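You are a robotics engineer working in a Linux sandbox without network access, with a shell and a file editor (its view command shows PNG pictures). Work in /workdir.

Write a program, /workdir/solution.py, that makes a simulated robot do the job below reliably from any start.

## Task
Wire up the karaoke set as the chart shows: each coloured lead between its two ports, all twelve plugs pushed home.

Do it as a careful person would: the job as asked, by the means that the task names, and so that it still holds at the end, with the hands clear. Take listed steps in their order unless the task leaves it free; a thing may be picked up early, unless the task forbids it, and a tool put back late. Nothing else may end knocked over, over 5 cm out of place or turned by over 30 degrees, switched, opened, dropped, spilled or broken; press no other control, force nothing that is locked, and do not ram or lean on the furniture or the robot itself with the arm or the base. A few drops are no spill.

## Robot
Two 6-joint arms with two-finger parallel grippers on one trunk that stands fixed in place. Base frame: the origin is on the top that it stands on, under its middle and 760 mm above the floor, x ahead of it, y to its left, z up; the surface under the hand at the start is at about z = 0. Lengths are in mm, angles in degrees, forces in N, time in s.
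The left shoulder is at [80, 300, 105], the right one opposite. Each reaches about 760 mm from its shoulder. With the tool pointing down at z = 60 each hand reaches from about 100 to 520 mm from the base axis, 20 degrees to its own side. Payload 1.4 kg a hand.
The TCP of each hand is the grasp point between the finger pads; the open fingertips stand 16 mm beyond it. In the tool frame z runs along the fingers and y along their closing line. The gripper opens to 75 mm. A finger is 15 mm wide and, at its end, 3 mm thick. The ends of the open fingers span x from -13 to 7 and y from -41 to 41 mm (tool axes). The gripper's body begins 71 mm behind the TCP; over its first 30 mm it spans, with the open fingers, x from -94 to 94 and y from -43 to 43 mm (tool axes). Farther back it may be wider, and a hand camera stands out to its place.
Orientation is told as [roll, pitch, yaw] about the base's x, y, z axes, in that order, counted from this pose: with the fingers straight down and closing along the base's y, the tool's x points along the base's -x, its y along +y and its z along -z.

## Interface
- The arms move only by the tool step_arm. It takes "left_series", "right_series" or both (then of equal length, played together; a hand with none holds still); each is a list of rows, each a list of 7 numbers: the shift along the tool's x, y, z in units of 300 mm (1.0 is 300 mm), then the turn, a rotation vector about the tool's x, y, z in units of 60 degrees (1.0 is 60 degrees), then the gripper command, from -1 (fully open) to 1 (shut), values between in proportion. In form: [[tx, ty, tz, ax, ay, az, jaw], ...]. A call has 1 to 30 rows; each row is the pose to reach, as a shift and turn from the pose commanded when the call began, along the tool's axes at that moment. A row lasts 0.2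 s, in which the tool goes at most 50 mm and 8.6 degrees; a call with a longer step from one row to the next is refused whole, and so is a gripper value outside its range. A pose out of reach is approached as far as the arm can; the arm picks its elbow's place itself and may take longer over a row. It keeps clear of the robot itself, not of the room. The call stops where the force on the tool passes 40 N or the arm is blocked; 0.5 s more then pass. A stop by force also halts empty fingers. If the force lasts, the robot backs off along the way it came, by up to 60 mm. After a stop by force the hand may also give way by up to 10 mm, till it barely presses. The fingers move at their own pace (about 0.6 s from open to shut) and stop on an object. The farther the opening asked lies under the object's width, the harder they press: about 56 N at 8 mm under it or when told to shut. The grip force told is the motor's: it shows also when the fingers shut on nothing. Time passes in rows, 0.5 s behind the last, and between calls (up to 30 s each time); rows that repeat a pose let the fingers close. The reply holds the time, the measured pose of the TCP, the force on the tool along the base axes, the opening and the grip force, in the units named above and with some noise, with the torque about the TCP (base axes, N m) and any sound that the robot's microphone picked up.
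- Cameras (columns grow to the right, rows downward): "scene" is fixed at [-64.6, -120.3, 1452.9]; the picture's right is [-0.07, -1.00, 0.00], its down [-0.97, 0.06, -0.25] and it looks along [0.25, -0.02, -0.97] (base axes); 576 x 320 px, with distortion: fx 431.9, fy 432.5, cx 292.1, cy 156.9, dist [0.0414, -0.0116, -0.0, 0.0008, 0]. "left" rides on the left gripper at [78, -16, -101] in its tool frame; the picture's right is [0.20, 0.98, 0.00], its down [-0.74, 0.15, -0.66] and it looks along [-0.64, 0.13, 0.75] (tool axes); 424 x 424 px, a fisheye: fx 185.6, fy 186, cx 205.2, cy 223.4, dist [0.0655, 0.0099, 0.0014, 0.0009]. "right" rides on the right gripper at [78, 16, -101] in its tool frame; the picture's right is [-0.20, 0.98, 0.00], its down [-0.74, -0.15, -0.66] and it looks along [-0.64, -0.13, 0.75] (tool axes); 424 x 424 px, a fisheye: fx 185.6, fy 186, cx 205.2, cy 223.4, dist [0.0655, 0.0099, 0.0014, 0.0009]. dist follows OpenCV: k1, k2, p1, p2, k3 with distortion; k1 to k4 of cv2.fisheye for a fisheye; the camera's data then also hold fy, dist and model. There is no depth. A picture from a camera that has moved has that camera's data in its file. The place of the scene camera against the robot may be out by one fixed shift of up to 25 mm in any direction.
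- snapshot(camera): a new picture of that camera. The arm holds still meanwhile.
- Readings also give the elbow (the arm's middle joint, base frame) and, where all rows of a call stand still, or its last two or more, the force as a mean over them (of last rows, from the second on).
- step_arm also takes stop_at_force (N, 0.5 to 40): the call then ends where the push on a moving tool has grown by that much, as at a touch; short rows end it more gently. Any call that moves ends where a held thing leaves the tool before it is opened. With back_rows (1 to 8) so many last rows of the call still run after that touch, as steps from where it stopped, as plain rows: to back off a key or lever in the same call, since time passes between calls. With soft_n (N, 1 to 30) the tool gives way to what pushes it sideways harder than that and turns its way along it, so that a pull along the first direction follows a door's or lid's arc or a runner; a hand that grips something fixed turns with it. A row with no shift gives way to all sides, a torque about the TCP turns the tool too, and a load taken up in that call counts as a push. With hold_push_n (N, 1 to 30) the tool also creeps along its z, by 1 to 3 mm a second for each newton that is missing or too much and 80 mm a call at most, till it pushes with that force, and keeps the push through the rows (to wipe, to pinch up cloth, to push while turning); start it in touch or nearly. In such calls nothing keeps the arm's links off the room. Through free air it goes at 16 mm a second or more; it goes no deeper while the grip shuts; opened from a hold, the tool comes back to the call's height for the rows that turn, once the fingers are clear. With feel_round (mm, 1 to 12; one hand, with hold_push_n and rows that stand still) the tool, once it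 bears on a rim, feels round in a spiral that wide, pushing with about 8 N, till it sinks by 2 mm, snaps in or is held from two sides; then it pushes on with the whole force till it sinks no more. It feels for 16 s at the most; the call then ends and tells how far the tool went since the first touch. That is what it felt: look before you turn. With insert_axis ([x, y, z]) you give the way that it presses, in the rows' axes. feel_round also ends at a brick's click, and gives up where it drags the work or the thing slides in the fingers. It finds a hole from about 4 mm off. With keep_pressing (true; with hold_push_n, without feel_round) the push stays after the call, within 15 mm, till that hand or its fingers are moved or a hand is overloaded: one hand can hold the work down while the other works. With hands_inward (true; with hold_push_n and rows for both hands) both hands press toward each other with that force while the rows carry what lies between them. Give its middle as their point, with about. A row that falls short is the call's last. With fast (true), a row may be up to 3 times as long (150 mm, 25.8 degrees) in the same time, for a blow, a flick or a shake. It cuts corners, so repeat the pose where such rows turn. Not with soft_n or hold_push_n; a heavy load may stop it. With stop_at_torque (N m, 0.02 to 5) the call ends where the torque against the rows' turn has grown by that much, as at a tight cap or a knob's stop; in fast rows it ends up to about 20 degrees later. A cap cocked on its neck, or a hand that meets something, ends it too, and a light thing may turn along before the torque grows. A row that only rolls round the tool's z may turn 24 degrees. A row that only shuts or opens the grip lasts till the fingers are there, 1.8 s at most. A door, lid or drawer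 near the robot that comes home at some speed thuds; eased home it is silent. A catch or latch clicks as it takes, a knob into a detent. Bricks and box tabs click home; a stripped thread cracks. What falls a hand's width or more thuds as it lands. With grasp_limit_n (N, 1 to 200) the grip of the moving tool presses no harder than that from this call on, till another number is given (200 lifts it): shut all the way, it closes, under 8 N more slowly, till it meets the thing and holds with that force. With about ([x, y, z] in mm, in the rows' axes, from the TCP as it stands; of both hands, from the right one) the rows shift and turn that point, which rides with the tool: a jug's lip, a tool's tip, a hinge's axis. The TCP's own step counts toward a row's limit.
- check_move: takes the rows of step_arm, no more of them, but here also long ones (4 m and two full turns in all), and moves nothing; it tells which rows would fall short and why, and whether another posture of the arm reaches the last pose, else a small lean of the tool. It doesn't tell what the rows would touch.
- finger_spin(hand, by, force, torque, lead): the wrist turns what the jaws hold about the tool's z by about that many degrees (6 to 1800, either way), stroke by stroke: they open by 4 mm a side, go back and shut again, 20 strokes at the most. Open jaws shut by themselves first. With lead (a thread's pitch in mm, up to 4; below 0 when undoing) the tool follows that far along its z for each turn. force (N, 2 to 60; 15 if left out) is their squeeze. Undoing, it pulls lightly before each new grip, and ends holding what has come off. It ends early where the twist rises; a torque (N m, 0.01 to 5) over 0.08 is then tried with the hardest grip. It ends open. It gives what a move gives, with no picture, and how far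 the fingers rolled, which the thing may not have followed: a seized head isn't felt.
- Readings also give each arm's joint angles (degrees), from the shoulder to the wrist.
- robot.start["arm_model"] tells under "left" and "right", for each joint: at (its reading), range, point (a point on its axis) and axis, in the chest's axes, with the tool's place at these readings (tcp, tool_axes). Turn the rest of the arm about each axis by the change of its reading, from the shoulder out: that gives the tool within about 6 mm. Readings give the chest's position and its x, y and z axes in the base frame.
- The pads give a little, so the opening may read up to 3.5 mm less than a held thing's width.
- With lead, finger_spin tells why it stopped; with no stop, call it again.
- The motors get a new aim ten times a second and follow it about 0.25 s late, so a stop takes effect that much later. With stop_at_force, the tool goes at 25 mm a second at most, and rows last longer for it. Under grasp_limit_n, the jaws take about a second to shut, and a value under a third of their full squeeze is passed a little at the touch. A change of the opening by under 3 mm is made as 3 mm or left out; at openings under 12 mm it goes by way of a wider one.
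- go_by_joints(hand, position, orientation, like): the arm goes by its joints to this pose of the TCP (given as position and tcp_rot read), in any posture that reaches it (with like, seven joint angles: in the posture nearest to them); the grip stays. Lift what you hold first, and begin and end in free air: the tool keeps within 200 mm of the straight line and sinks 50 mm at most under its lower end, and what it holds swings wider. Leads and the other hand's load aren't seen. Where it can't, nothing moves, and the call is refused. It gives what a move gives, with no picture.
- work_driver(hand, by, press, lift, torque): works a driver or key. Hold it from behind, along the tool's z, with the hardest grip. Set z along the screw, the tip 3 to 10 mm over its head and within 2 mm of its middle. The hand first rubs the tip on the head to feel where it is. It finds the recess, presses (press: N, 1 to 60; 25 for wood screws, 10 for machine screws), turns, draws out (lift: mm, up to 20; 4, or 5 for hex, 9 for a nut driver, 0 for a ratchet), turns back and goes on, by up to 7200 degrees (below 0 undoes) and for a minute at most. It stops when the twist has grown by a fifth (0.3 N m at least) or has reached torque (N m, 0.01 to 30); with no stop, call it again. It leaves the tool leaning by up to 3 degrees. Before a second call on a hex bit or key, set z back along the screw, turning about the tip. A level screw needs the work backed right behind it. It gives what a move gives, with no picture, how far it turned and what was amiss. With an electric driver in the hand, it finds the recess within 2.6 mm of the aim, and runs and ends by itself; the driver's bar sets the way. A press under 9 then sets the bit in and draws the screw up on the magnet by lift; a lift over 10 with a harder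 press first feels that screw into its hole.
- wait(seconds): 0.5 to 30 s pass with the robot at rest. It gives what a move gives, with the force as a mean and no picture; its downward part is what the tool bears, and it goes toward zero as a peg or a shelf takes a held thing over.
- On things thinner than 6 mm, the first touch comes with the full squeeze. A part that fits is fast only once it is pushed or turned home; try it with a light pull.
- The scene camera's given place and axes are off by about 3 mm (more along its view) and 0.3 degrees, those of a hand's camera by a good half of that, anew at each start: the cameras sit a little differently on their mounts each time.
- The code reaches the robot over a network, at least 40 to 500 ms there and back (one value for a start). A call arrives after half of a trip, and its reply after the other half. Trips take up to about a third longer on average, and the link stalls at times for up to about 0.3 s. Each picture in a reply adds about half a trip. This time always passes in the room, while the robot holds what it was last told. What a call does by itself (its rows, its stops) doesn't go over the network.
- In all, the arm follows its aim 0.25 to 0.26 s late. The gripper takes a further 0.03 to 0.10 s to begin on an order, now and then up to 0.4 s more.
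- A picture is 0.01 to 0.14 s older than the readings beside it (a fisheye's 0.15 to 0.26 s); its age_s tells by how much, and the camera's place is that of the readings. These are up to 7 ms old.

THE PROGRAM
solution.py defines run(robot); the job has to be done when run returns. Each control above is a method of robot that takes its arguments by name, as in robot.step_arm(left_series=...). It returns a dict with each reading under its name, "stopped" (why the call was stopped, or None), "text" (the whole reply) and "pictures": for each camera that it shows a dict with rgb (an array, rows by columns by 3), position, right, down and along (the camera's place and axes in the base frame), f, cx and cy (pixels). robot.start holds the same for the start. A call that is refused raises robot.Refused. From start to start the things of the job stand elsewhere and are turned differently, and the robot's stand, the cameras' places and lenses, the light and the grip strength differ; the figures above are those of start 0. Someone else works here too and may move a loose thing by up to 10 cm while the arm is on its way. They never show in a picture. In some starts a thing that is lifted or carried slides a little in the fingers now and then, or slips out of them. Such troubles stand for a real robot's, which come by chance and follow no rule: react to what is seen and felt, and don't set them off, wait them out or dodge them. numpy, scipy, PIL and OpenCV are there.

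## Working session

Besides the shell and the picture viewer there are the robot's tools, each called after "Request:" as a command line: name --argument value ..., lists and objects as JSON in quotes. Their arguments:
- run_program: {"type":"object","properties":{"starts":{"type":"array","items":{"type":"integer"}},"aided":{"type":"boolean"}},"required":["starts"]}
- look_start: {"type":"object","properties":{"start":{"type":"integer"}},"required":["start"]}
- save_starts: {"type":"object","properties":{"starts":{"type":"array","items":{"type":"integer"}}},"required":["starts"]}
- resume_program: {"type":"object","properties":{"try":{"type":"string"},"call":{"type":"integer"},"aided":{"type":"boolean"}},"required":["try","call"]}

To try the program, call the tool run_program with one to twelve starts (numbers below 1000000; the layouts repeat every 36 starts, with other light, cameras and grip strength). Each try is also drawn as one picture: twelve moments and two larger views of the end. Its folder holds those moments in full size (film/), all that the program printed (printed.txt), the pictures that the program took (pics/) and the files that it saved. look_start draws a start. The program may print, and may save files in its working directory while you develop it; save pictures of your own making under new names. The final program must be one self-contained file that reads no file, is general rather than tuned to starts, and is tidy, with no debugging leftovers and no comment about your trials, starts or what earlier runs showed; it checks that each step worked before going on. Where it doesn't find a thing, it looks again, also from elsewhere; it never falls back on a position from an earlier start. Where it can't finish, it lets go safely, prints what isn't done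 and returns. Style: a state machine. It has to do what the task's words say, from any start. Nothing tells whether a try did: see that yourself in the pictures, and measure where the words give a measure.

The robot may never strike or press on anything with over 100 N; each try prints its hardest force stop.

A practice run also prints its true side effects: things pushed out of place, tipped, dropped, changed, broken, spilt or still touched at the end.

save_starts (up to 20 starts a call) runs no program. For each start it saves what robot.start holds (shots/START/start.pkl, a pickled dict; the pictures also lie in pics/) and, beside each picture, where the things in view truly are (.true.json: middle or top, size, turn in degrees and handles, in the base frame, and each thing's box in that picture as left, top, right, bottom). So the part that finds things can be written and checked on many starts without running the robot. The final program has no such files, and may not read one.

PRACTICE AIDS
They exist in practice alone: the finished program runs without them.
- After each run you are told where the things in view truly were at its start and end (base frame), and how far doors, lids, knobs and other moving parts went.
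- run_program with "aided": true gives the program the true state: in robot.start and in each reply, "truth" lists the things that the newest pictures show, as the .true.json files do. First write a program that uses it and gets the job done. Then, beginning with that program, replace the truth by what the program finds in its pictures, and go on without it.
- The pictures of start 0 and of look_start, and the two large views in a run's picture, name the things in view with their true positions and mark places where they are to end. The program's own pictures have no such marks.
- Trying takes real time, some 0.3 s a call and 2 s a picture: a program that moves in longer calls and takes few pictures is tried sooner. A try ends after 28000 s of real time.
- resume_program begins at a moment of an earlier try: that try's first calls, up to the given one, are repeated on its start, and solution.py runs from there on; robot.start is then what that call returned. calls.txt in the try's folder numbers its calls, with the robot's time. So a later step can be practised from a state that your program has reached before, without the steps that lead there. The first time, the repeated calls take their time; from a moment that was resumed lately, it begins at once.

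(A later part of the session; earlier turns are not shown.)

```bash
cd /workdir && ls && cat build.sh && cat src/00_head.py src/10_geometry.py src/20_view.py
```

```text
ba.py
ba18.pkl
build.sh
cam.py
col.py
data.py
dv.py
e1.py
e10.py
e11.py
e12.py
e2.py
e3.py
e4.py
e5.py
e6.py
e7.py
e8.py
e9.py
fg.py
fg2.py
fitfont.py
gm.py
gp.py
h1.py
h2.py
k2.py
k3.py
kin.py
m18.py
mk.sh
mm.py
mont.py
open_left.npy
open_right.npy
ortho.py
ov.py
pics
r1.py
runs
sharp.py
shots
sol.py
solution.py
src
st.py
start0
t1.py
tex.pkl
tex.py
up.py
v
vis0.py
xarm.py
xdo.py
xlib.py
zz.py
#!/bin/bash
# build.sh [extra files...] : sol.py = the modules; solution.py = sol.py + extras
cd /workdir; cat src/*.py > sol.py; cat sol.py "$@" > solution.py
"""Wires up the karaoke set."""
import copy
import math
from itertools import product

import cv2
import numpy as np
from scipy.spatial.transform import Rotation

# ---------------------------------------------------------------- geometry

UP = np.array([0.0, 0.0, 1.0])
TOOL_DOWN = np.diag([-1.0, 1.0, -1.0])


def unit(vector):
    return vector / np.linalg.norm(vector, axis=-1, keepdims=True)


def turn(degrees):
    """The rotation matrix of a rotation vector."""
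    return Rotation.from_rotvec(np.array(degrees, float), degrees=True).as_matrix()


def turn_of(matrix):
    """The rotation vector of a rotation matrix."""
    return Rotation.from_matrix(matrix).as_rotvec(degrees=True)


def tool_axes(tilt, yaw):
    """Axes of a tool that faces along yaw, its fingers swung forward by tilt."""
    return turn([0, 0, yaw]) @ turn([0, -tilt, 0]) @ TOOL_DOWN


def heading(yaw):
    return np.array([math.cos(math.radians(yaw)), math.sin(math.radians(yaw)), 0.0])


def yaw_of(vector):
    return math.degrees(math.atan2(vector[1], vector[0]))


def between(corners, count=5):
    """The corners of a convex body together with points on all lines between them."""
    corners = np.array(corners, float)
    share = np.linspace(0, 1, count)[:, None, None, None]
    return (corners[:, None] * share + corners[None] * (1 - share)).reshape(-1, 3)


def disc(radius):
    return cv2.getStructuringElement(cv2.MORPH_ELLIPSE, (2 * radius + 1, 2 * radius + 1))


def peak_offset(before, top, after):
    """Where a parabola through three samples peaks, counted from the middle one."""
    return (before - after) / min(2 * (before - 2 * top + after), -1e-9)


def robust_fit(misfit, prior, start):
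    """Minimises |misfit(x)|^2 + |prior(x)|^2, discounting outliers among the misfits.

    Returns x, its covariance and the misfits that remain."""
    x = np.array(start, float)
    steps = 1e-3 * np.eye(len(x))
    for scale in (12, 6, 3, 2, 2, 2):
        def stacked(at):
            return np.concatenate([misfit(at), prior(at)])

        rest, values = misfit(x), stacked(x)
        weight = np.ones(len(values))
        weight[:len(rest)] = 1 / (1 + (rest / scale) ** 2)
        slope = np.array([stacked(x + step) - values for step in steps]).T / 1e-3
        covariance = np.linalg.inv(slope.T @ (weight[:, None] * slope))
        x -= covariance @ slope.T @ (weight * values)
    return x, covariance, misfit(x)


# ---------------------------------------------------------------- pictures

TABLE_TONE = np.array([140.0, 143.0, 128.0])
HUES = {"red": 3, "orange": 24, "yellow": 46, "green": 127, "blue": 220, "purple": 275}
COLOURS = list(HUES)
FINGER_PARTS = [
    [(5, 0, 17.5), (5, 3, 17.5), (-7, 0, 16), (-7, 3, 16), (4, 0, -7), (4, 9, -7), (-24, 0, -7), (-24, 4, -7)],
    [(4, 0, -7), (4, 9, -7), (-24, 0, -7), (-24, 4, -7), (5, 3, -52), (5, 25, -52), (-45, 0, -34),
     (-45, 8, -34), (5, 26, -68), (-60, 0, -45)],
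]


class View:
    """A hand camera's picture, placed where the arm's readings say that it was taken."""

    def __init__(self, picture, position, axes, opening):
        self.tool_position, self.tool_axes = position, axes
        self.eye = np.array(picture["position"], float)
        left, _, right = np.linalg.svd(np.array([picture[name] for name in ("right", "down", "along")], float).T)
        self.axes = left @ right
        self.focal = np.array([picture["f"], picture["fy"]])
        self.centre = np.array([picture["cx"], picture["cy"]])
        self.lens = np.poly1d([*picture["dist"][::-1], 1.0])
        rgb = np.asarray(picture["rgb"], np.float32)
        pixels = np.dstack(np.meshgrid(np.arange(rgb.shape[1]), np.arange(rgb.shape[0])))
        self.hidden = self._gripper_mask(pixels, opening)
        self.rgb = self._balanced(rgb, pixels)
        self.grey = self.rgb.mean(axis=2)
        self.colour = self._colour_labels()

    def project(self, points):
        seen = (np.asarray(points, float) - self.eye) @ self.axes
        aside = np.hypot(seen[..., 0], seen[..., 1]) + 1e-9
        angle = np.arctan2(aside, seen[..., 2])
        return seen[..., :2] * (angle * self.lens(angle ** 2) / aside)[..., None] * self.focal + self.centre

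    def ray(self, pixels):
        flat = (np.asarray(pixels, float) - self.centre) / self.focal
        radius = np.hypot(flat[..., 0], flat[..., 1]) + 1e-9
        angles = np.linspace(0, 1.8, 2000)
        angle = np.interp(radius, angles * self.lens(angles ** 2), angles)
        seen = np.concatenate([flat * (np.sin(angle) / radius)[..., None], np.cos(angle)[..., None]], axis=-1)
        return seen @ self.axes.T

    @staticmethod
    def sample(image, pixels):
        smooth = image.dtype == np.float32
        return cv2.remap(image, pixels.astype(np.float32), None, cv2.INTER_CUBIC if smooth else cv2.INTER_NEAREST,
                         borderMode=cv2.BORDER_REPLICATE)

    def cover(self, mask, corners):
        """Paints the outline of a convex body into mask."""
        outline = cv2.convexHull(np.int32(np.round(self.project(between(corners)) * 8)))
        cv2.fillConvexPoly(mask, outline, 1, cv2.LINE_8, 3)

    def _gripper_mask(self, pixels, opening):
        """Marks the pixels that show the hand itself or lie outside the lens's circle."""
        mask = np.uint8(np.linalg.norm(pixels - self.centre, axis=2) > 1.21 * self.focal[0])
        mask[[0, -1]] = mask[:, [0, -1]] = 1
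        half = max(38, opening / 2 + 20)
        parts = [(np.array(part) + [0, opening / 2, 0]) * [1, side, 1] for part in FINGER_PARTS for side in (1, -1)]
        parts.append(list(product((2, -94), (half, -half), (-65, -85))))
        parts.append(list(product((-14, -74), (32, -32), (-80, -220))))
        for part in parts:
            self.cover(mask, self.tool_position + np.array(part) @ self.tool_axes.T)
        return cv2.dilate(mask, disc(2))

    def _balanced(self, rgb, pixels):
        """Takes out the camera's brightness and colour cast, going by the table top."""
        thinned = np.s_[::4, ::4]
        table = (self.ray(pixels[thinned])[..., 2] < -0.6) & (self.hidden[thinned] == 0)
        tones = rgb[thinned][table]
        tones = tones[tones.sum(axis=1) > 0.6 * np.percentile(tones.sum(axis=1), 70)]
        return rgb * np.float32(TABLE_TONE / np.maximum(np.median(tones, axis=0), 1))

    def _colour_labels(self):
        """Per pixel, 1 + the index of the lead colour that it shows, or 0."""
        hue, saturation, value = cv2.split(cv2.cvtColor(cv2.GaussianBlur(self.rgb, (0, 0), 0.6), cv2.COLOR_RGB2HSV))
        off = np.abs((hue[..., None] - np.float32(list(HUES.values())) + 180) % 360 - 180)
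        nearest = off.argmin(axis=2)
        needed = np.where(nearest <= COLOURS.index("yellow"), 0.5, 0.36)
        vivid = (saturation > needed) & (saturation * value > 18) & (off.min(axis=2) < 30)
        return np.uint8(np.where(vivid, nearest + 1, 0))
```

```bash
cd /workdir && cat src/30_faces.py && cat dv.py t1.py
```

```text
# ---------------------------------------------------------------- the boxes

# Capitals as pen strokes, 69 high: the width of each and its lines as x, y, x, y, ...
GLYPHS = {
    " ": (28, []),
    "1": (56, [[11, 52, 30, 65, 30, 5], [12, 5, 47, 5]]),
    "2": (56, [[10, 54, 18, 64, 37, 64, 44, 55, 42, 43, 10, 12, 10, 5, 46, 5]]),
    "A": (72, [[9, 0, 33, 69, 39, 69, 63, 0], [20, 23, 52, 23]]),
    "B": (72, [[46, 36, 61, 28, 61, 13, 48, 6, 14, 6, 14, 63, 46, 63, 57, 57, 57, 44, 46, 36, 14, 36]]),
    "C": (72, [[60, 52, 51, 62, 30, 64, 15, 54, 11, 35, 15, 15, 30, 5, 51, 6, 62, 18]]),
    "E": (67, [[58, 6, 14, 6, 14, 63, 56, 63], [14, 35, 53, 35]]),
    "F": (61, [[14, 0, 14, 63, 52, 63], [14, 32, 51, 32]]),
    "G": (78, [[62, 53, 53, 63, 30, 64, 15, 54, 11, 35, 15, 15, 30, 5, 52, 5, 66, 13, 66, 31, 45, 31]]),
    "H": (72, [[14, 0, 14, 69], [58, 0, 58, 69], [14, 35, 58, 35]]),
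    "I": (28, [[14, 0, 14, 69]]),
    "L": (61, [[14, 69, 14, 6, 53, 6]]),
    "M": (83, [[13, 0, 13, 69, 19, 69, 42, 2, 64, 69, 70, 69, 70, 0]]),
    "N": (72, [[13, 0, 13, 69, 17, 69, 55, 0, 59, 0, 59, 69]]),
    "O": (78, [[48, 64, 30, 64, 15, 54, 11, 35, 15, 15, 30, 5, 48, 5, 63, 15, 67, 35, 63, 54, 48, 64]]),
    "R": (72, [[14, 0, 14, 63, 48, 63, 60, 56, 60, 40, 48, 32, 14, 32], [42, 32, 62, 0]]),
    "S": (67, [[54, 54, 46, 64, 22, 64, 13, 55, 15, 43, 52, 28, 56, 16, 46, 5, 20, 5, 10, 16]]),
    "T": (61, [[7, 63, 54, 63], [30, 63, 30, 0]]),
    "U": (72, [[13, 69, 13, 20, 22, 6, 48, 6, 58, 20, 58, 69]]),
    "X": (67, [[9, 0, 57, 69], [58, 0, 10, 69]]),
}
PORT_HEIGHT = 30.0
ART_SCALE = 2
ART_MARGIN = 20


def lettering(text):
    """The text in white on black, capitals 69 pixels high, the first row at the foot."""
    image = np.zeros((70, sum(GLYPHS[letter][0] for letter in text)), np.uint8)
    left = 0
    for letter in text:
        width, strokes = GLYPHS[letter]
        cv2.polylines(image, [np.int32(stroke).reshape(-1, 2) + [left, 0] for stroke in strokes], False, 255, 13)
        left += width
    return np.float32(image) / 255


class Panel:
    """What the front of a box looks like, in mm: a to the right and b up from the middle of its row of ports."""

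    def __init__(self, half_width, foot, top, depth, ports, words, tones, cone=None):
        self.half_width, self.foot, self.top, self.depth = half_width, foot, top, depth
        self.ports, self.tones = {label: a for label, (a, _) in ports.items()}, tones
        self.corner = np.array([-round(half_width), round(foot)]) - ART_MARGIN
        size = (np.array([round(half_width), round(top)]) + ART_MARGIN - self.corner) * ART_SCALE + 1
        self.grid = np.dstack(np.meshgrid(*map(np.arange, size))) / ART_SCALE + self.corner
        self.art = np.ones(size[::-1], np.float32)
        self.patches, self.edges = [], []
        for a, bore in ports.values():
            self._paint_disc((a, 0), 9, tones["socket"])
            self._paint_disc((a, 0), bore + 1.4, tones["ring"])
            self._paint_disc((a, 0), bore, tones["socket"] * 0.7)
            self.patches.append(((a, 0), (11, 11)))
        for word in words:
            self._paint_word(*word)
        for a in np.linspace(12 - half_width, half_width - 12, round(half_width / 10)):
            self.edges += [((a, foot), (0, -1)), ((a, top), (0, 1))]
        for b in np.linspace(foot + 12, top - 12, round((top - foot) / 20)):
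            self.edges += [((-half_width, b), (-1, 0)), ((half_width, b), (1, 0))]
        if cone:
            b, radius = cone
            self._paint_disc((0, b), radius, tones["cone"])
            for angle in np.radians(np.arange(0, 360, 30)):
                self.patches.append(((radius * math.cos(angle), b + radius * math.sin(angle)), (7, 7)))

    def _paint_disc(self, centre, radius, tone):
        inside = (radius - np.linalg.norm(self.grid - centre, axis=2)) * ART_SCALE + 0.5
        self.art += np.float32(np.clip(inside, 0, 1) * (tone - self.art))

    def _paint_word(self, text, a, b, height):
        image, scale = np.pad(lettering(text), 20), 69 / height
        place = (self.grid - (a, b)) * scale + (np.array(image.shape[::-1]) - 1) / 2
        ink = cv2.remap(cv2.GaussianBlur(image, (0, 0), 0.2 * scale), np.float32(place), None, cv2.INTER_LINEAR)
        self.art += ink * (self.tones["ink"] - self.art)
        width = (image.shape[1] - 40) / scale
        count = math.ceil(width / 24)
        for piece in range(count):
            self.patches.append(((a + width * ((piece + 0.5) / count - 0.5), b), (width / count / 2 + 2, height / 2 + 2)))

    def window(self, centre, half):
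        """The slice of the art round a place."""
        low, high = (np.round((np.array(centre) + side * np.array(half) - self.corner) * ART_SCALE).astype(int)
                     for side in (-1, 1))
        return np.s_[low[1]:high[1] + 1, low[0]:high[0] + 1]


LARGE_BORE, SMALL_BORE = 3.3, 1.8
LIGHT_PANEL = {"ink": 0.2, "socket": 0.15, "ring": 0.55}
GREY_PANEL = {"ink": 2.7, "socket": 0.45, "ring": 1.15}
DARK_PANEL = {"ink": 3.5, "socket": 0.7, "ring": 1.6, "cone": 0.6}


def source_panel(title, labels, bore):
    words = [(title, -0.25, 32.2, 10.55), (labels[0], -30.25, 17, 9), (labels[1], 29.75, 17, 9)]
    return Panel(74.3, -24.5, 44.4, 130, {labels[0]: (-30, bore), labels[1]: (30, bore)}, words, GREY_PANEL)


def speaker_panel(title):
    words = [(title, -0.25, 131.7, 10.6), ("IN", -0.25, 17, 8.8)]
    return Panel(54.2, -24.6, 144.6, 120, {"IN": (0, LARGE_BORE)}, words, DARK_PANEL, cone=(75, 44.5))


def mixer_panel():
    ports = {"OUT L": (-100, LARGE_BORE), "MIC 1": (-60, LARGE_BORE), "MIC 2": (-20, LARGE_BORE),
             "MUSIC L": (20, SMALL_BORE), "MUSIC R": (60, SMALL_BORE), "OUT R": (100, LARGE_BORE)}
    heights = {"OUT": 8.0, "MIC": 8.55, "MUSIC": 5.8}
    words = [(label, a - 0.25, 16.8, heights[label.split()[0]]) for label, (a, _) in ports.items()]
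    return Panel(123.5, -23.5, 63.5, 110, ports, words + [("ECHO MIXER", -0.25, 51.7, 10.5)], LIGHT_PANEL)


PANELS = {"MIXER": mixer_panel(), "LEFT": speaker_panel("LEFT"), "RIGHT": speaker_panel("RIGHT"),
          "MICS": source_panel("MICS", "AB", LARGE_BORE), "MUSIC": source_panel("MUSIC", "LR", SMALL_BORE)}


class Box:
    """Where a box's front is, as one arm sees it.

    The pose is the middle of the row of ports and three angles: roll, pitch and the yaw of the way in."""

    def __init__(self, name, pose):
        self.name, self.panel = name, PANELS[name]
        self.pose = np.array(pose, float)
        self.covariance = np.diag([20.0, 20, 20, 3, 3, 8]) ** 2
        self.seen_from = None
        self.score = 0.0

    @staticmethod
    def frame(pose):
        """The front's origin and its axes to the right, up and inward."""
        inward, left, up = Rotation.from_euler("xyz", pose[3:], degrees=True).as_matrix().T
        return pose[:3], -left, up, inward

    @property
    def inward(self):
        return self.frame(self.pose)[3]

    def place(self, ab):
        origin, right, up, _ = self.frame(self.pose)
        ab = np.asarray(ab, float)
        return origin + ab[..., :1] * right + ab[..., 1:] * up

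    def port(self, label):
        return self.place([self.panel.ports[label], 0])

    def corners(self):
        panel = self.panel
        front = self.place(list(product((-panel.half_width, panel.half_width), (panel.foot, panel.top))))
        return np.vstack([front, front + panel.depth * self.inward])

    def track(self, view, reach, others=()):
        """Corrects the pose by a new picture, looking up to reach mm off. Tells whether the front was seen."""
        trial = copy.copy(self)
        level = np.array([0, 0, PORT_HEIGHT, 0, 0, 0])
        if self.seen_from is None:
            expected = np.where([1, 1, 0, 0, 0, 1], self.pose, level)
            covariance = np.diag([30.0, 30, 10, 3, 3, 10]) ** 2
        else:
            moved = np.linalg.norm(view.eye - self.seen_from)
            expected = self.pose
            covariance = self.covariance + np.diag([0.7 + 0.04 * moved] * 3 + [0.3 + 0.012 * moved] * 3) ** 2
        stiffness = np.linalg.cholesky(np.linalg.inv(covariance)).T
        blind = view.hidden | cv2.dilate(np.uint8(view.colour > 0), disc(2))
        for other in others:
            corners = other.corners()
            depth = (corners - self.pose[:3]) @ self.inward
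            if depth.min() < -5:
                view.cover(blind, corners - np.maximum(depth, 0)[:, None] * self.inward)
        for radius in [r for r in (16, 8) if r < 2 * reach] + [4, 2.5]:
            marks, score = trial._marks(view, blind, radius)
            if score < 0.6 or len(marks) < 4:
                return False
            places, rays, weights = map(np.array, zip(*marks))

            def misfit(pose):
                origin, right, up, inward = self.frame(pose)
                hits = view.eye - origin + rays * ((origin - view.eye) @ inward / (rays @ inward))[:, None]
                return np.sum((hits @ np.array([right, up]).T - places) * weights, axis=1)

            trial.pose, trial.covariance, rest = robust_fit(misfit, lambda pose: stiffness @ (pose - expected), trial.pose)
        if np.mean(np.abs(rest) < 3) < 0.6:
            return False
        self.pose, self.covariance, self.seen_from, self.score = trial.pose, trial.covariance, view.eye, score
        return True

    def _marks(self, view, blind, radius):
        """Finds print and edges near where they are expected.

        Each mark is a place on the panel, the ray that shows it and the direction and weight in which it counts."""
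        panel = self.panel
        pixels = view.project(self.place(panel.grid))
        image, clear = view.sample(view.grey, pixels), view.sample(blind, pixels) == 0
        found, score = [], 0.0
        for centre, half in panel.patches:
            match = self._match_patch(image, clear, centre, half, radius, self._grain(view, centre))
            if match:
                likeness, shift, directions = match
                found += [(centre, shift, direction) for direction in directions]
                score += likeness ** 2 * len(directions) / 2
        if radius <= 8:
            for centre, outward in panel.edges:
                shift = self._match_edge(view, image, clear, centre, np.array(outward), radius)
                if shift is not None:
                    found.append((centre, shift, 0.6 * np.array(outward)))
        return [(centre, unit(self.place(centre + shift) - view.eye),
                 direction / math.hypot(0.12, 0.15 * self._grain(view, centre)))
                for centre, shift, direction in found], score

    def _grain(self, view, place):
        """How many mm of the panel one pixel covers."""
        sight = self.place(place) - view.eye
        return np.linalg.norm(sight) / view.focal[0] / math.sqrt(max(unit(sight) @ self.inward, 0.01))

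    def _match_patch(self, image, clear, centre, half, radius, grain):
        panel = self.panel
        window, margin = panel.window(centre, half), round(radius * ART_SCALE)
        around = tuple(slice(part.start - margin, part.stop + margin) for part in window)
        if grain > 3.2 or clear[window].mean() < 0.25:
            return None
        art = cv2.GaussianBlur(panel.art[around], (0, 0), 0.7 * grain * ART_SCALE)
        middle = np.s_[margin:-margin, margin:-margin]
        if radius > 4:
            scores = cv2.matchTemplate(image[around], art[middle], cv2.TM_CCOEFF_NORMED)
        else:
            scores = cv2.matchTemplate(art, image[window], cv2.TM_CCOEFF_NORMED, mask=np.uint8(clear[window]))[::-1, ::-1]
        scores = np.where(np.abs(scores) <= 1, scores, 0)
        steps = np.arange(-margin, margin + 1) / margin
        row, column = np.unravel_index(np.argmax(scores - 0.05 * np.add.outer(steps ** 2, steps ** 2)), scores.shape)
        if not (0 < row < 2 * margin and 0 < column < 2 * margin) or scores[row, column] < 0.7:
            return None
        near = scores[row - 1:row + 2, column - 1:column + 2]
        slope = np.array([near[1, 2] - near[1, 0], near[2, 1] - near[0, 1]]) / 2
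        twist = (near[0, 0] + near[2, 2] - near[0, 2] - near[2, 0]) / 4
        bend = -np.array([[near[1, 0] + near[1, 2] - 2 * near[1, 1], twist], [twist, near[0, 1] + near[2, 1] - 2 * near[1, 1]]])
        sharpness, axes = np.linalg.eigh(bend)
        firm = [(value, axis) for value, axis in zip(sharpness, axes.T) if value > max(0.15 * sharpness[1], 1e-4)]
        fine = sum(axis * np.clip(slope @ axis / value, -1, 1) for value, axis in firm)
        trust = math.sqrt(clear[window].mean()) * min(1.0, 0.35 / math.sqrt(1.001 - near[1, 1] ** 2))
        return near[1, 1], (np.array([column, row]) - margin + fine) / ART_SCALE, [trust * axis for _, axis in firm]

    def _match_edge(self, view, image, clear, centre, outward, radius):
        _, right, up, inward = self.frame(self.pose)
        sight, grain = view.eye - self.place(centre), self._grain(view, centre)
        wall = self.panel.depth * (sight @ (outward[0] * right + outward[1] * up)) / (self.panel.depth - sight @ inward)
        window = self.panel.window(centre, np.where(outward == 0, 7, radius + 1.5))
        if grain > 3.2 or not clear[window].all() or 0 < wall < radius + 3:
            return None
        profile = image[window].mean(axis=abs(outward[1]))[::outward.sum()]
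        step = np.gradient(cv2.GaussianBlur(profile[None], (0, 0), 1.0)[0]) * ART_SCALE * grain
        step = -step if self.panel.tones["ink"] < 1 else np.abs(step)
        best = 2 + int(np.argmax(step[2:-2]))
        rivals = step[np.abs(np.arange(len(step)) - best) > 2.5 * grain * ART_SCALE]
        if best in (2, len(step) - 3) or step[best] < 5 or rivals.max(initial=0) > 0.6 * step[best]:
            return None
        return self.panel.grid[window].mean(axis=(0, 1)) - centre + outward * (
            best + peak_offset(*step[best - 1:best + 2]) - (len(step) - 1) / 2) / ART_SCALE


import pickle, numpy as np, cv2, time
from sol import *
from xlib import rpy
np.set_printoptions(precision=2,suppress=True,linewidth=200)
def loadviews(run,first=None):
    L=pickle.load(open(f'runs/{run}/log.pkl','rb')); out=[]; last=None
    for k,(n,a,o) in enumerate(L):
        if 'left_position' in o: last=o
        for h,p in o.get('pictures',{}).items():
            if h=='scene': continue
            v=View(p,np.array(last[h+'_position']),rpy(*last[h+'_tcp_rot']),last[h+'_width'])
            v.h=h; v.call=k; v.read=last; v.truth=o.get('truth'); v.raw=p['rgb']; out.append(v)
    return out
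def canvas(v,S=3): return cv2.resize(np.uint8(255*np.clip(v.rgb[...,::-1]/230,0,1)**.8),None,fx=S,fy=S,interpolation=cv2.INTER_CUBIC)
def poly(im,uv,S,col=(0,0,255),closed=False): cv2.polylines(im,[np.int32(((np.asarray(uv)+.5)*S-.5)*16)],closed,col,1,cv2.LINE_AA,4)
def drawbox(im,v,b,S,col=(0,0,255)):
    p=b.panel; t=np.linspace(0,1,12)[:,None]; c=np.array([(-p.half_width,p.foot),(p.half_width,p.foot),(p.half_width,p.top),(-p.half_width,p.top)])
    poly(im,v.project(b.place(np.vstack([c[i]*(1-t)+c[(i+1)%4]*t for i in range(4)]))),S,col)
    t=np.linspace(0,6.283,24)
    for a in p.ports.values(): poly(im,v.project(b.place(np.c_[a+9*np.cos(t),9*np.sin(t)])),S,col)
B18={'LEFT':(438.4,182.8,-.6),'MICS':(423.4,28.6,0),'MIXER':(358.5,-201.3,-.3),'MUSIC':(455.1,-426,-.5),'RIGHT':(461.3,-582.1,-10.1)}
def box18(n): x,y,a=B18[n]; return Box(n,[x,y,30,0,0,a])
def plugs_true(T):
    return [(t['name'].split()[0],np.array(t['centre']),heading(t['yaw']+90)*np.sin(np.radians(t['tilt']))-UP*np.cos(np.radians(t['tilt'])),t['size']) for t in T or [] if 'plug' in t['name']]
from dv import *
V=loadviews('005_start18')[2:]
for v in V:
    bs={n:box18(n) for n in B18}
    for n,b in bs.items():
        if np.linalg.norm(b.pose[:3]-v.eye)>400: continue
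        t=time.time(); p0=b.pose.copy(); ok=b.track(v,16,[box18(m) for m in B18 if m!=n])
        if ok: print(v.call,v.h[0],v.eye.round(),n,b.pose-p0,np.sqrt(np.diag(b.covariance)),'%.1f'%b.score,'%.2fs'%(time.time()-t))
        else: print(v.call,v.h[0],v.eye.round(),n,'--')
```

```bash
cd /workdir && cat xlib.py xarm.py xdo.py m18.py mk.sh e12.py
```

```text
import numpy as np, pickle, math
from scipy.spatial.transform import Rotation as Rot
R0=np.diag([-1.,1,-1])
def rpy(r,p,y): return Rot.from_euler('xyz',[r,p,y],degrees=True).as_matrix()@R0
def torpy(R): return Rot.from_matrix(R@R0).as_euler('xyz',degrees=True)
LOG=[]
class X:
    def __init__(s,robot):
        s.r=robot; s.last=robot.start; s.jaw={'left':-1.,'right':-1.}; s.n=0
        LOG.append(('start',{},robot.start))
    def call(s,name,**k):
        o=getattr(s.r,name)(**k); s.n+=1
        LOG.append((name,k,o))
        if 'left_position' in o: s.last=o
        return o
    def pose(s,h): return np.array(s.last[h+'_position'],float),rpy(*s.last[h+'_tcp_rot'])
    def rows(s,h,dp,dR,mm=40,deg=7,hold=0,n=None):
        p,R=s.pose(h)
        t=R.T@dp; w=R.T@Rot.from_matrix(dR).as_rotvec(degrees=True)
        n=n or max(1,math.ceil(np.linalg.norm(t)/mm),math.ceil(np.linalg.norm(w)/deg))
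        return [[*map(float,t*k/n/300),*map(float,w*k/n/60),s.jaw[h]] for k in list(range(1,n+1))+[n]*hold]
    def shift(s,h,dp,dR=np.eye(3),mm=40,deg=7,hold=0,**k):
        return s.call('step_arm',**{h+'_series':s.rows(h,np.array(dp,float),dR,mm,deg,hold)},**k)
    def goto(s,h,p,R,it=1,mm=40,v=True,**k):
        for i in range(it):
            p0,Rn=s.pose(h)
            o=s.shift(h,np.array(p)-p0,R@Rn.T,mm=mm,**k)
            p1,R1=s.pose(h)
            if v: print(s.n,h,'goto',np.round(p,1),'err',np.round(p1-p,1),np.round(Rot.from_matrix(R1@R.T).as_rotvec(degrees=True),1),'F',o[h+'_wrist_force'],o['stopped'],'t',o['clock'])
        return o
    def grip(s,h,w,**k):
        s.jaw[h]=float(1-2*w/75)
        return s.call('step_arm',**{h+'_series':[[0,0,0,0,0,0,s.jaw[h]]]},**k)
    def snap(s,c): return s.call('snapshot',camera=c)
    def save(s): pickle.dump(LOG,open('log.pkl','wb'))
def both(x,pl,Rl,pr,Rr,mm=40,deg=7):
    a=[]
    for h,p,R in (('left',pl,Rl),('right',pr,Rr)):
        p0,Rn=x.pose(h); a.append((h,np.array(p)-p0,R@Rn.T))
    n=max(len(x.rows(h,dp,dR,mm,deg)) for h,dp,dR in a)
    return x.call('step_arm',**{h+'_series':x.rows(h,dp,dR,n=n,hold=1) for h,dp,dR in a})
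IDX=[0,1,3,4,5,6]; KP=np.array([80,80,80,10,10,10.])
class Kin:
    def __init__(s,m):
        c=np.array([0,0,104.9])
        s.q0=np.array(m['at'])[IDX]; s.ax=np.array(m['axis'])[IDX]; s.ax/=np.linalg.norm(s.ax,axis=1)[:,None]; s.pt=np.array(m['point'])[IDX]+c; s.p=np.array(m['tcp'])+c
        u,_,vt=np.linalg.svd(np.array(m['tool_axes']).T); s.R=u@vt
    def fk(s,q):
        R=np.eye(3); t=np.zeros(3); A=[];P=[]
        for a,p,d in zip(s.ax,s.pt,q-s.q0):
            A.append(R@a); P.append(R@p+t); r=Rot.from_rotvec(a*d,degrees=True).as_matrix(); t=t+R@(p-r@p); R=R@r
        p=R@s.p+t; A=np.array(A)
        return p,R@s.R,np.vstack([np.cross(A,p-np.array(P)).T/1000,A.T])
    def ik(s,p,R,q):
        q=q.copy()
        for _ in range(6):
            p1,R1,J=s.fk(q); q+=np.degrees(np.linalg.solve(J,np.r_[(p-p1)/1000,Rot.from_matrix(R@R1.T).as_rotvec()]))
        return q
class JA:
    def __init__(s,x,h,model):
        s.x=x; s.h=h; s.k=Kin(model[h]); s.sync()
    def q(s): return s.k.ik(*s.x.pose(s.h),np.array(s.x.last[s.h+'_joint angles'])[IDX])
    def sync(s): s.qc=s.q()
    def send(s,qc,hold=3,n=None,**k):
        p0,R0_,_=s.k.fk(s.qc); n=n or max(1,math.ceil(abs(qc-s.qc).max()/2)); rows=[]
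        for i in list(range(1,n+1))+[n]*hold:
            p,R,_=s.k.fk(s.qc+(qc-s.qc)*i/n)
            rows.append([*map(float,R0_.T@(p-p0)/300),*map(float,Rot.from_matrix(R0_.T@R).as_rotvec(degrees=True)/60),s.x.jaw[s.h]])
        o=s.x.call('step_arm',**{s.h+'_series':rows},**k); s.qc=qc.copy()
        if o['stopped'] or 'out of reach' in o['text']: print('STOP',o['stopped'],'out of reach' in o['text']); s.sync()
        return o
    def load(s,q,F,at):
        p,R,J=s.k.fk(q); return np.degrees(J.T@np.r_[F,np.cross(at-p,F)/1000]/KP)
def port(q,a,z=25.):
    t=math.radians(q[2]); return np.array([q[0]+a*math.sin(t),q[1]-a*math.cos(t),z]),np.array([math.cos(t),math.sin(t),0])
def tru(x,h,name,v=True):
    o=x.snap(h); p,R=x.pose(h)
    c=[t for t in o['truth'] if t['name']==name]
    if not c: print('no truth'); return None
    t=min(c,key=lambda t:np.linalg.norm(np.array(t['centre'])-p))
    if v: print('   true',t['centre'],t['yaw']+90,t['tilt'],t['foot_top_z'])
    return t
def show(tag,o,h): print(tag,o[h+'_position'],o[h+'_tcp_rot'],'F',o.get(h+'_mean force'),o[h+'_moment'],o['stopped'] or '',end='')
np.set_printoptions(precision=2,suppress=True,linewidth=200)
def snd(o):
    t=[l for l in o['text'].split('\n') if not l.startswith(('left_','right_','chest','clock','left joints','right joints'))]
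    if t: print('TEXT',t)
def pick(x,h,t,tilt,D):
    L=t['size'][2]; pin=L-42; a=t['yaw']+90; d=np.array([math.cos(math.radians(a)),math.sin(math.radians(a)),0])
    g=np.array(t['centre'])+d*(L/2-pin-D); R=rpy(0,-tilt,a); g[2]=20
    x.grip(h,30); x.goto(h,g+[0,0,70],R,it=2,v=False); x.snap(h); x.goto(h,g+[0,0,10],R,it=2,v=False); x.snap(h)
    for k in range(8):
        o=x.shift(h,[0,0,-3],hold=3); show('down',o,h); print()
        if o[h+'_mean force'][2]>4.5: break
    x.grip(h,0); x.snap(h); o=x.shift(h,[0,0,45],hold=2); show('lifted',o,h); print(o[h+'_width']); return tru(x,h,t['name'])
def insert(x,h,name,P,n,tilt,fmax=16,home=None):
    yaw=math.degrees(math.atan2(n[1],n[0])); t=tru(x,h,name,0); L=t['size'][2]; pin=L-42
    p,R=x.pose(h); off=R.T@(np.array(t['centre'])-p); Rd=rpy(0,-tilt,yaw-(t['yaw']+90-x.last[h+'_tcp_rot'][2]))
    x.goto(h,P-n*(L/2+25)-Rd@off+[0,0,8],Rd,it=2,v=False)
    for k in range(4):
        t=tru(x,h,name,0); e=P-n*(L/2+14-3*k)-np.array(t['centre']); x.shift(h,e,hold=3)
    show('at',x.last,h); t=tru(x,h,name)
    a=JA(x,h,x.r.start['arm_model'] if 'arm_model' in x.r.start else MODEL); p0,Rd=x.pose(h); tip=off+Rd.T@n*L/2; t0=p0+Rd@tip; F=0; bias=np.zeros(6); d=0
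    for k in range(40):
        p,R=x.pose(h); t=p+R@tip; dn=(t-t0)@n
        if k and dn-d<1.2: F+=1.5
        if F>fmax or dn>pin+18 or (k and "snap" in o["text"]): break
        d=dn; base=t0+n*d if d<10 else t
        q=a.q(); qd=a.k.ik(base+n*2.5-Rd@tip,Rd,q)
        if d<10: bias+=.5*(a.k.ik(base-Rd@tip,Rd,q)-q)
        o=a.send(qd+bias+a.load(qd,F*n,t)); p,R=x.pose(h); snd(o)
        print('F%.1f'%F,'tip',p+R@tip-t0,end=' '); show('',o,h); tru(x,h,name)
    a.send(a.q()); a.send(a.q()); show('relaxed',x.last,h); tru(x,h,name)
    return a,tip,Rd,t0
MODEL={'left': {'at': [0.51, 4.09, 0.0, 99.86, 76.52, 89.67, 0.41], 'range': [[-148.0, 173.0], [-88.0, 118.0], [0.0, 0.0], [2.0, 175.0], [-88.0, 88.0], [2.0, 178.0], [-118.0, 118.0]], 'point': [[60.0, 300.0, -40.9], [80.0, 299.8, 0.0], [80.0, 299.8, 0.0], [98.8, 299.6, 263.4], [351.1, 297.4, 262.5], [390.0, 297.1, 188.2], [350.2, 297.2, 153.2]], 'axis': [[0.0, 0.0, -1.0], [0.0089, 1.0, 0.0], [0.0, 0.0, 0.0], [0.0089, 1.0, 0.0], [0.0089, 1.0, 0.0], [0.9999, -0.0089, -0.0081], [0.0081, 0.0056, 1.0]], 'slides': [False, False, False, False, False, False, False], 'tcp': [305.1, 296.6, 22.6], 'tool_axes': [[-1.0, 0.0017, 0.0081], [0.0017, 1.0, -0.0056], [-0.0081, -0.0056, -1.0]]}, 'right': {'at': [0.42, 25.88, 0.0, 73.62, 81.85, 89.78, 0.35], 'range': [[-148.0, 173.0], [-88.0, 118.0], [0.0, 0.0], [2.0, 175.0], [-88.0, 88.0], [2.0, 178.0], [-118.0, 118.0]], 'point': [[60.0, -300.0, -40.9], [80.0, -299.8, 0.0], [80.0, -299.8, 0.0], [195.2, -299.0, 237.6], [446.8, -297.1, 256.3], [484.5, -296.9, 181.4], [444.2, -297.0, 147.0]], 'axis': [[0.0, 0.0, 1.0], [-0.0074, 1.0, 0.0], [0.0, 0.0, 0.0], [-0.0074, 1.0, 0.0], [-0.0074, 1.0, 0.0], [-0.9997, -0.0074, 0.0236], [-0.0236, 0.0037, -0.9997]], 'slides': [False, False, False, False, False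, False, False], 'tcp': [397.1, -296.6, 17.1], 'tool_axes': [[-0.9997, -0.0012, 0.0236], [-0.0012, 1.0, 0.0037], [-0.0236, 0.0037, -0.9997]]}}
#!/bin/bash
cat xlib.py xarm.py xdo.py m18.py $1 > solution.py
def leave(x,h):
    x.grip(h,30); x.shift(h,[-25,0,25],hold=1); x.shift(h,[-40,0,50],hold=1); x.snap(h)
def run(robot):
    x=X(robot); T=robot.start['truth']
    try:
        both(x,[280,297,150],rpy(0,-20,0),[300,-297,150],rpy(0,-20,0))
        h='right'; t=min([t for t in T if t['name']=='red plug'],key=lambda t:t['centre'][1]); print('RED MUSIC')
        pick(x,h,t,45,33)
        insert(x,h,'red plug',*port((455.1,-426,-.5),30,29.8),45,fmax=16); leave(x,h)
        print('ORANGE SPK'); t=dict(name='orange plug',centre=[227,-669,8],yaw=-92,size=[15,15,72])
        x.goto(h,[260,-620,120],rpy(0,-30,0),v=False)
        pick(x,h,t,47,33)
        insert(x,h,'orange plug',*port((461.3,-582.1,-10.1),0,29.8),47,fmax=16); leave(x,h)
        h='left'; t=max([t for t in T if t['name']=='green plug'],key=lambda t:t['centre'][1]); print('GREEN MICS')
        pick(x,h,t,38,33)
        insert(x,h,'green plug',*port((423.4,28.6,0),30,29.8),38,fmax=16); leave(x,h)
    finally: x.save()
```

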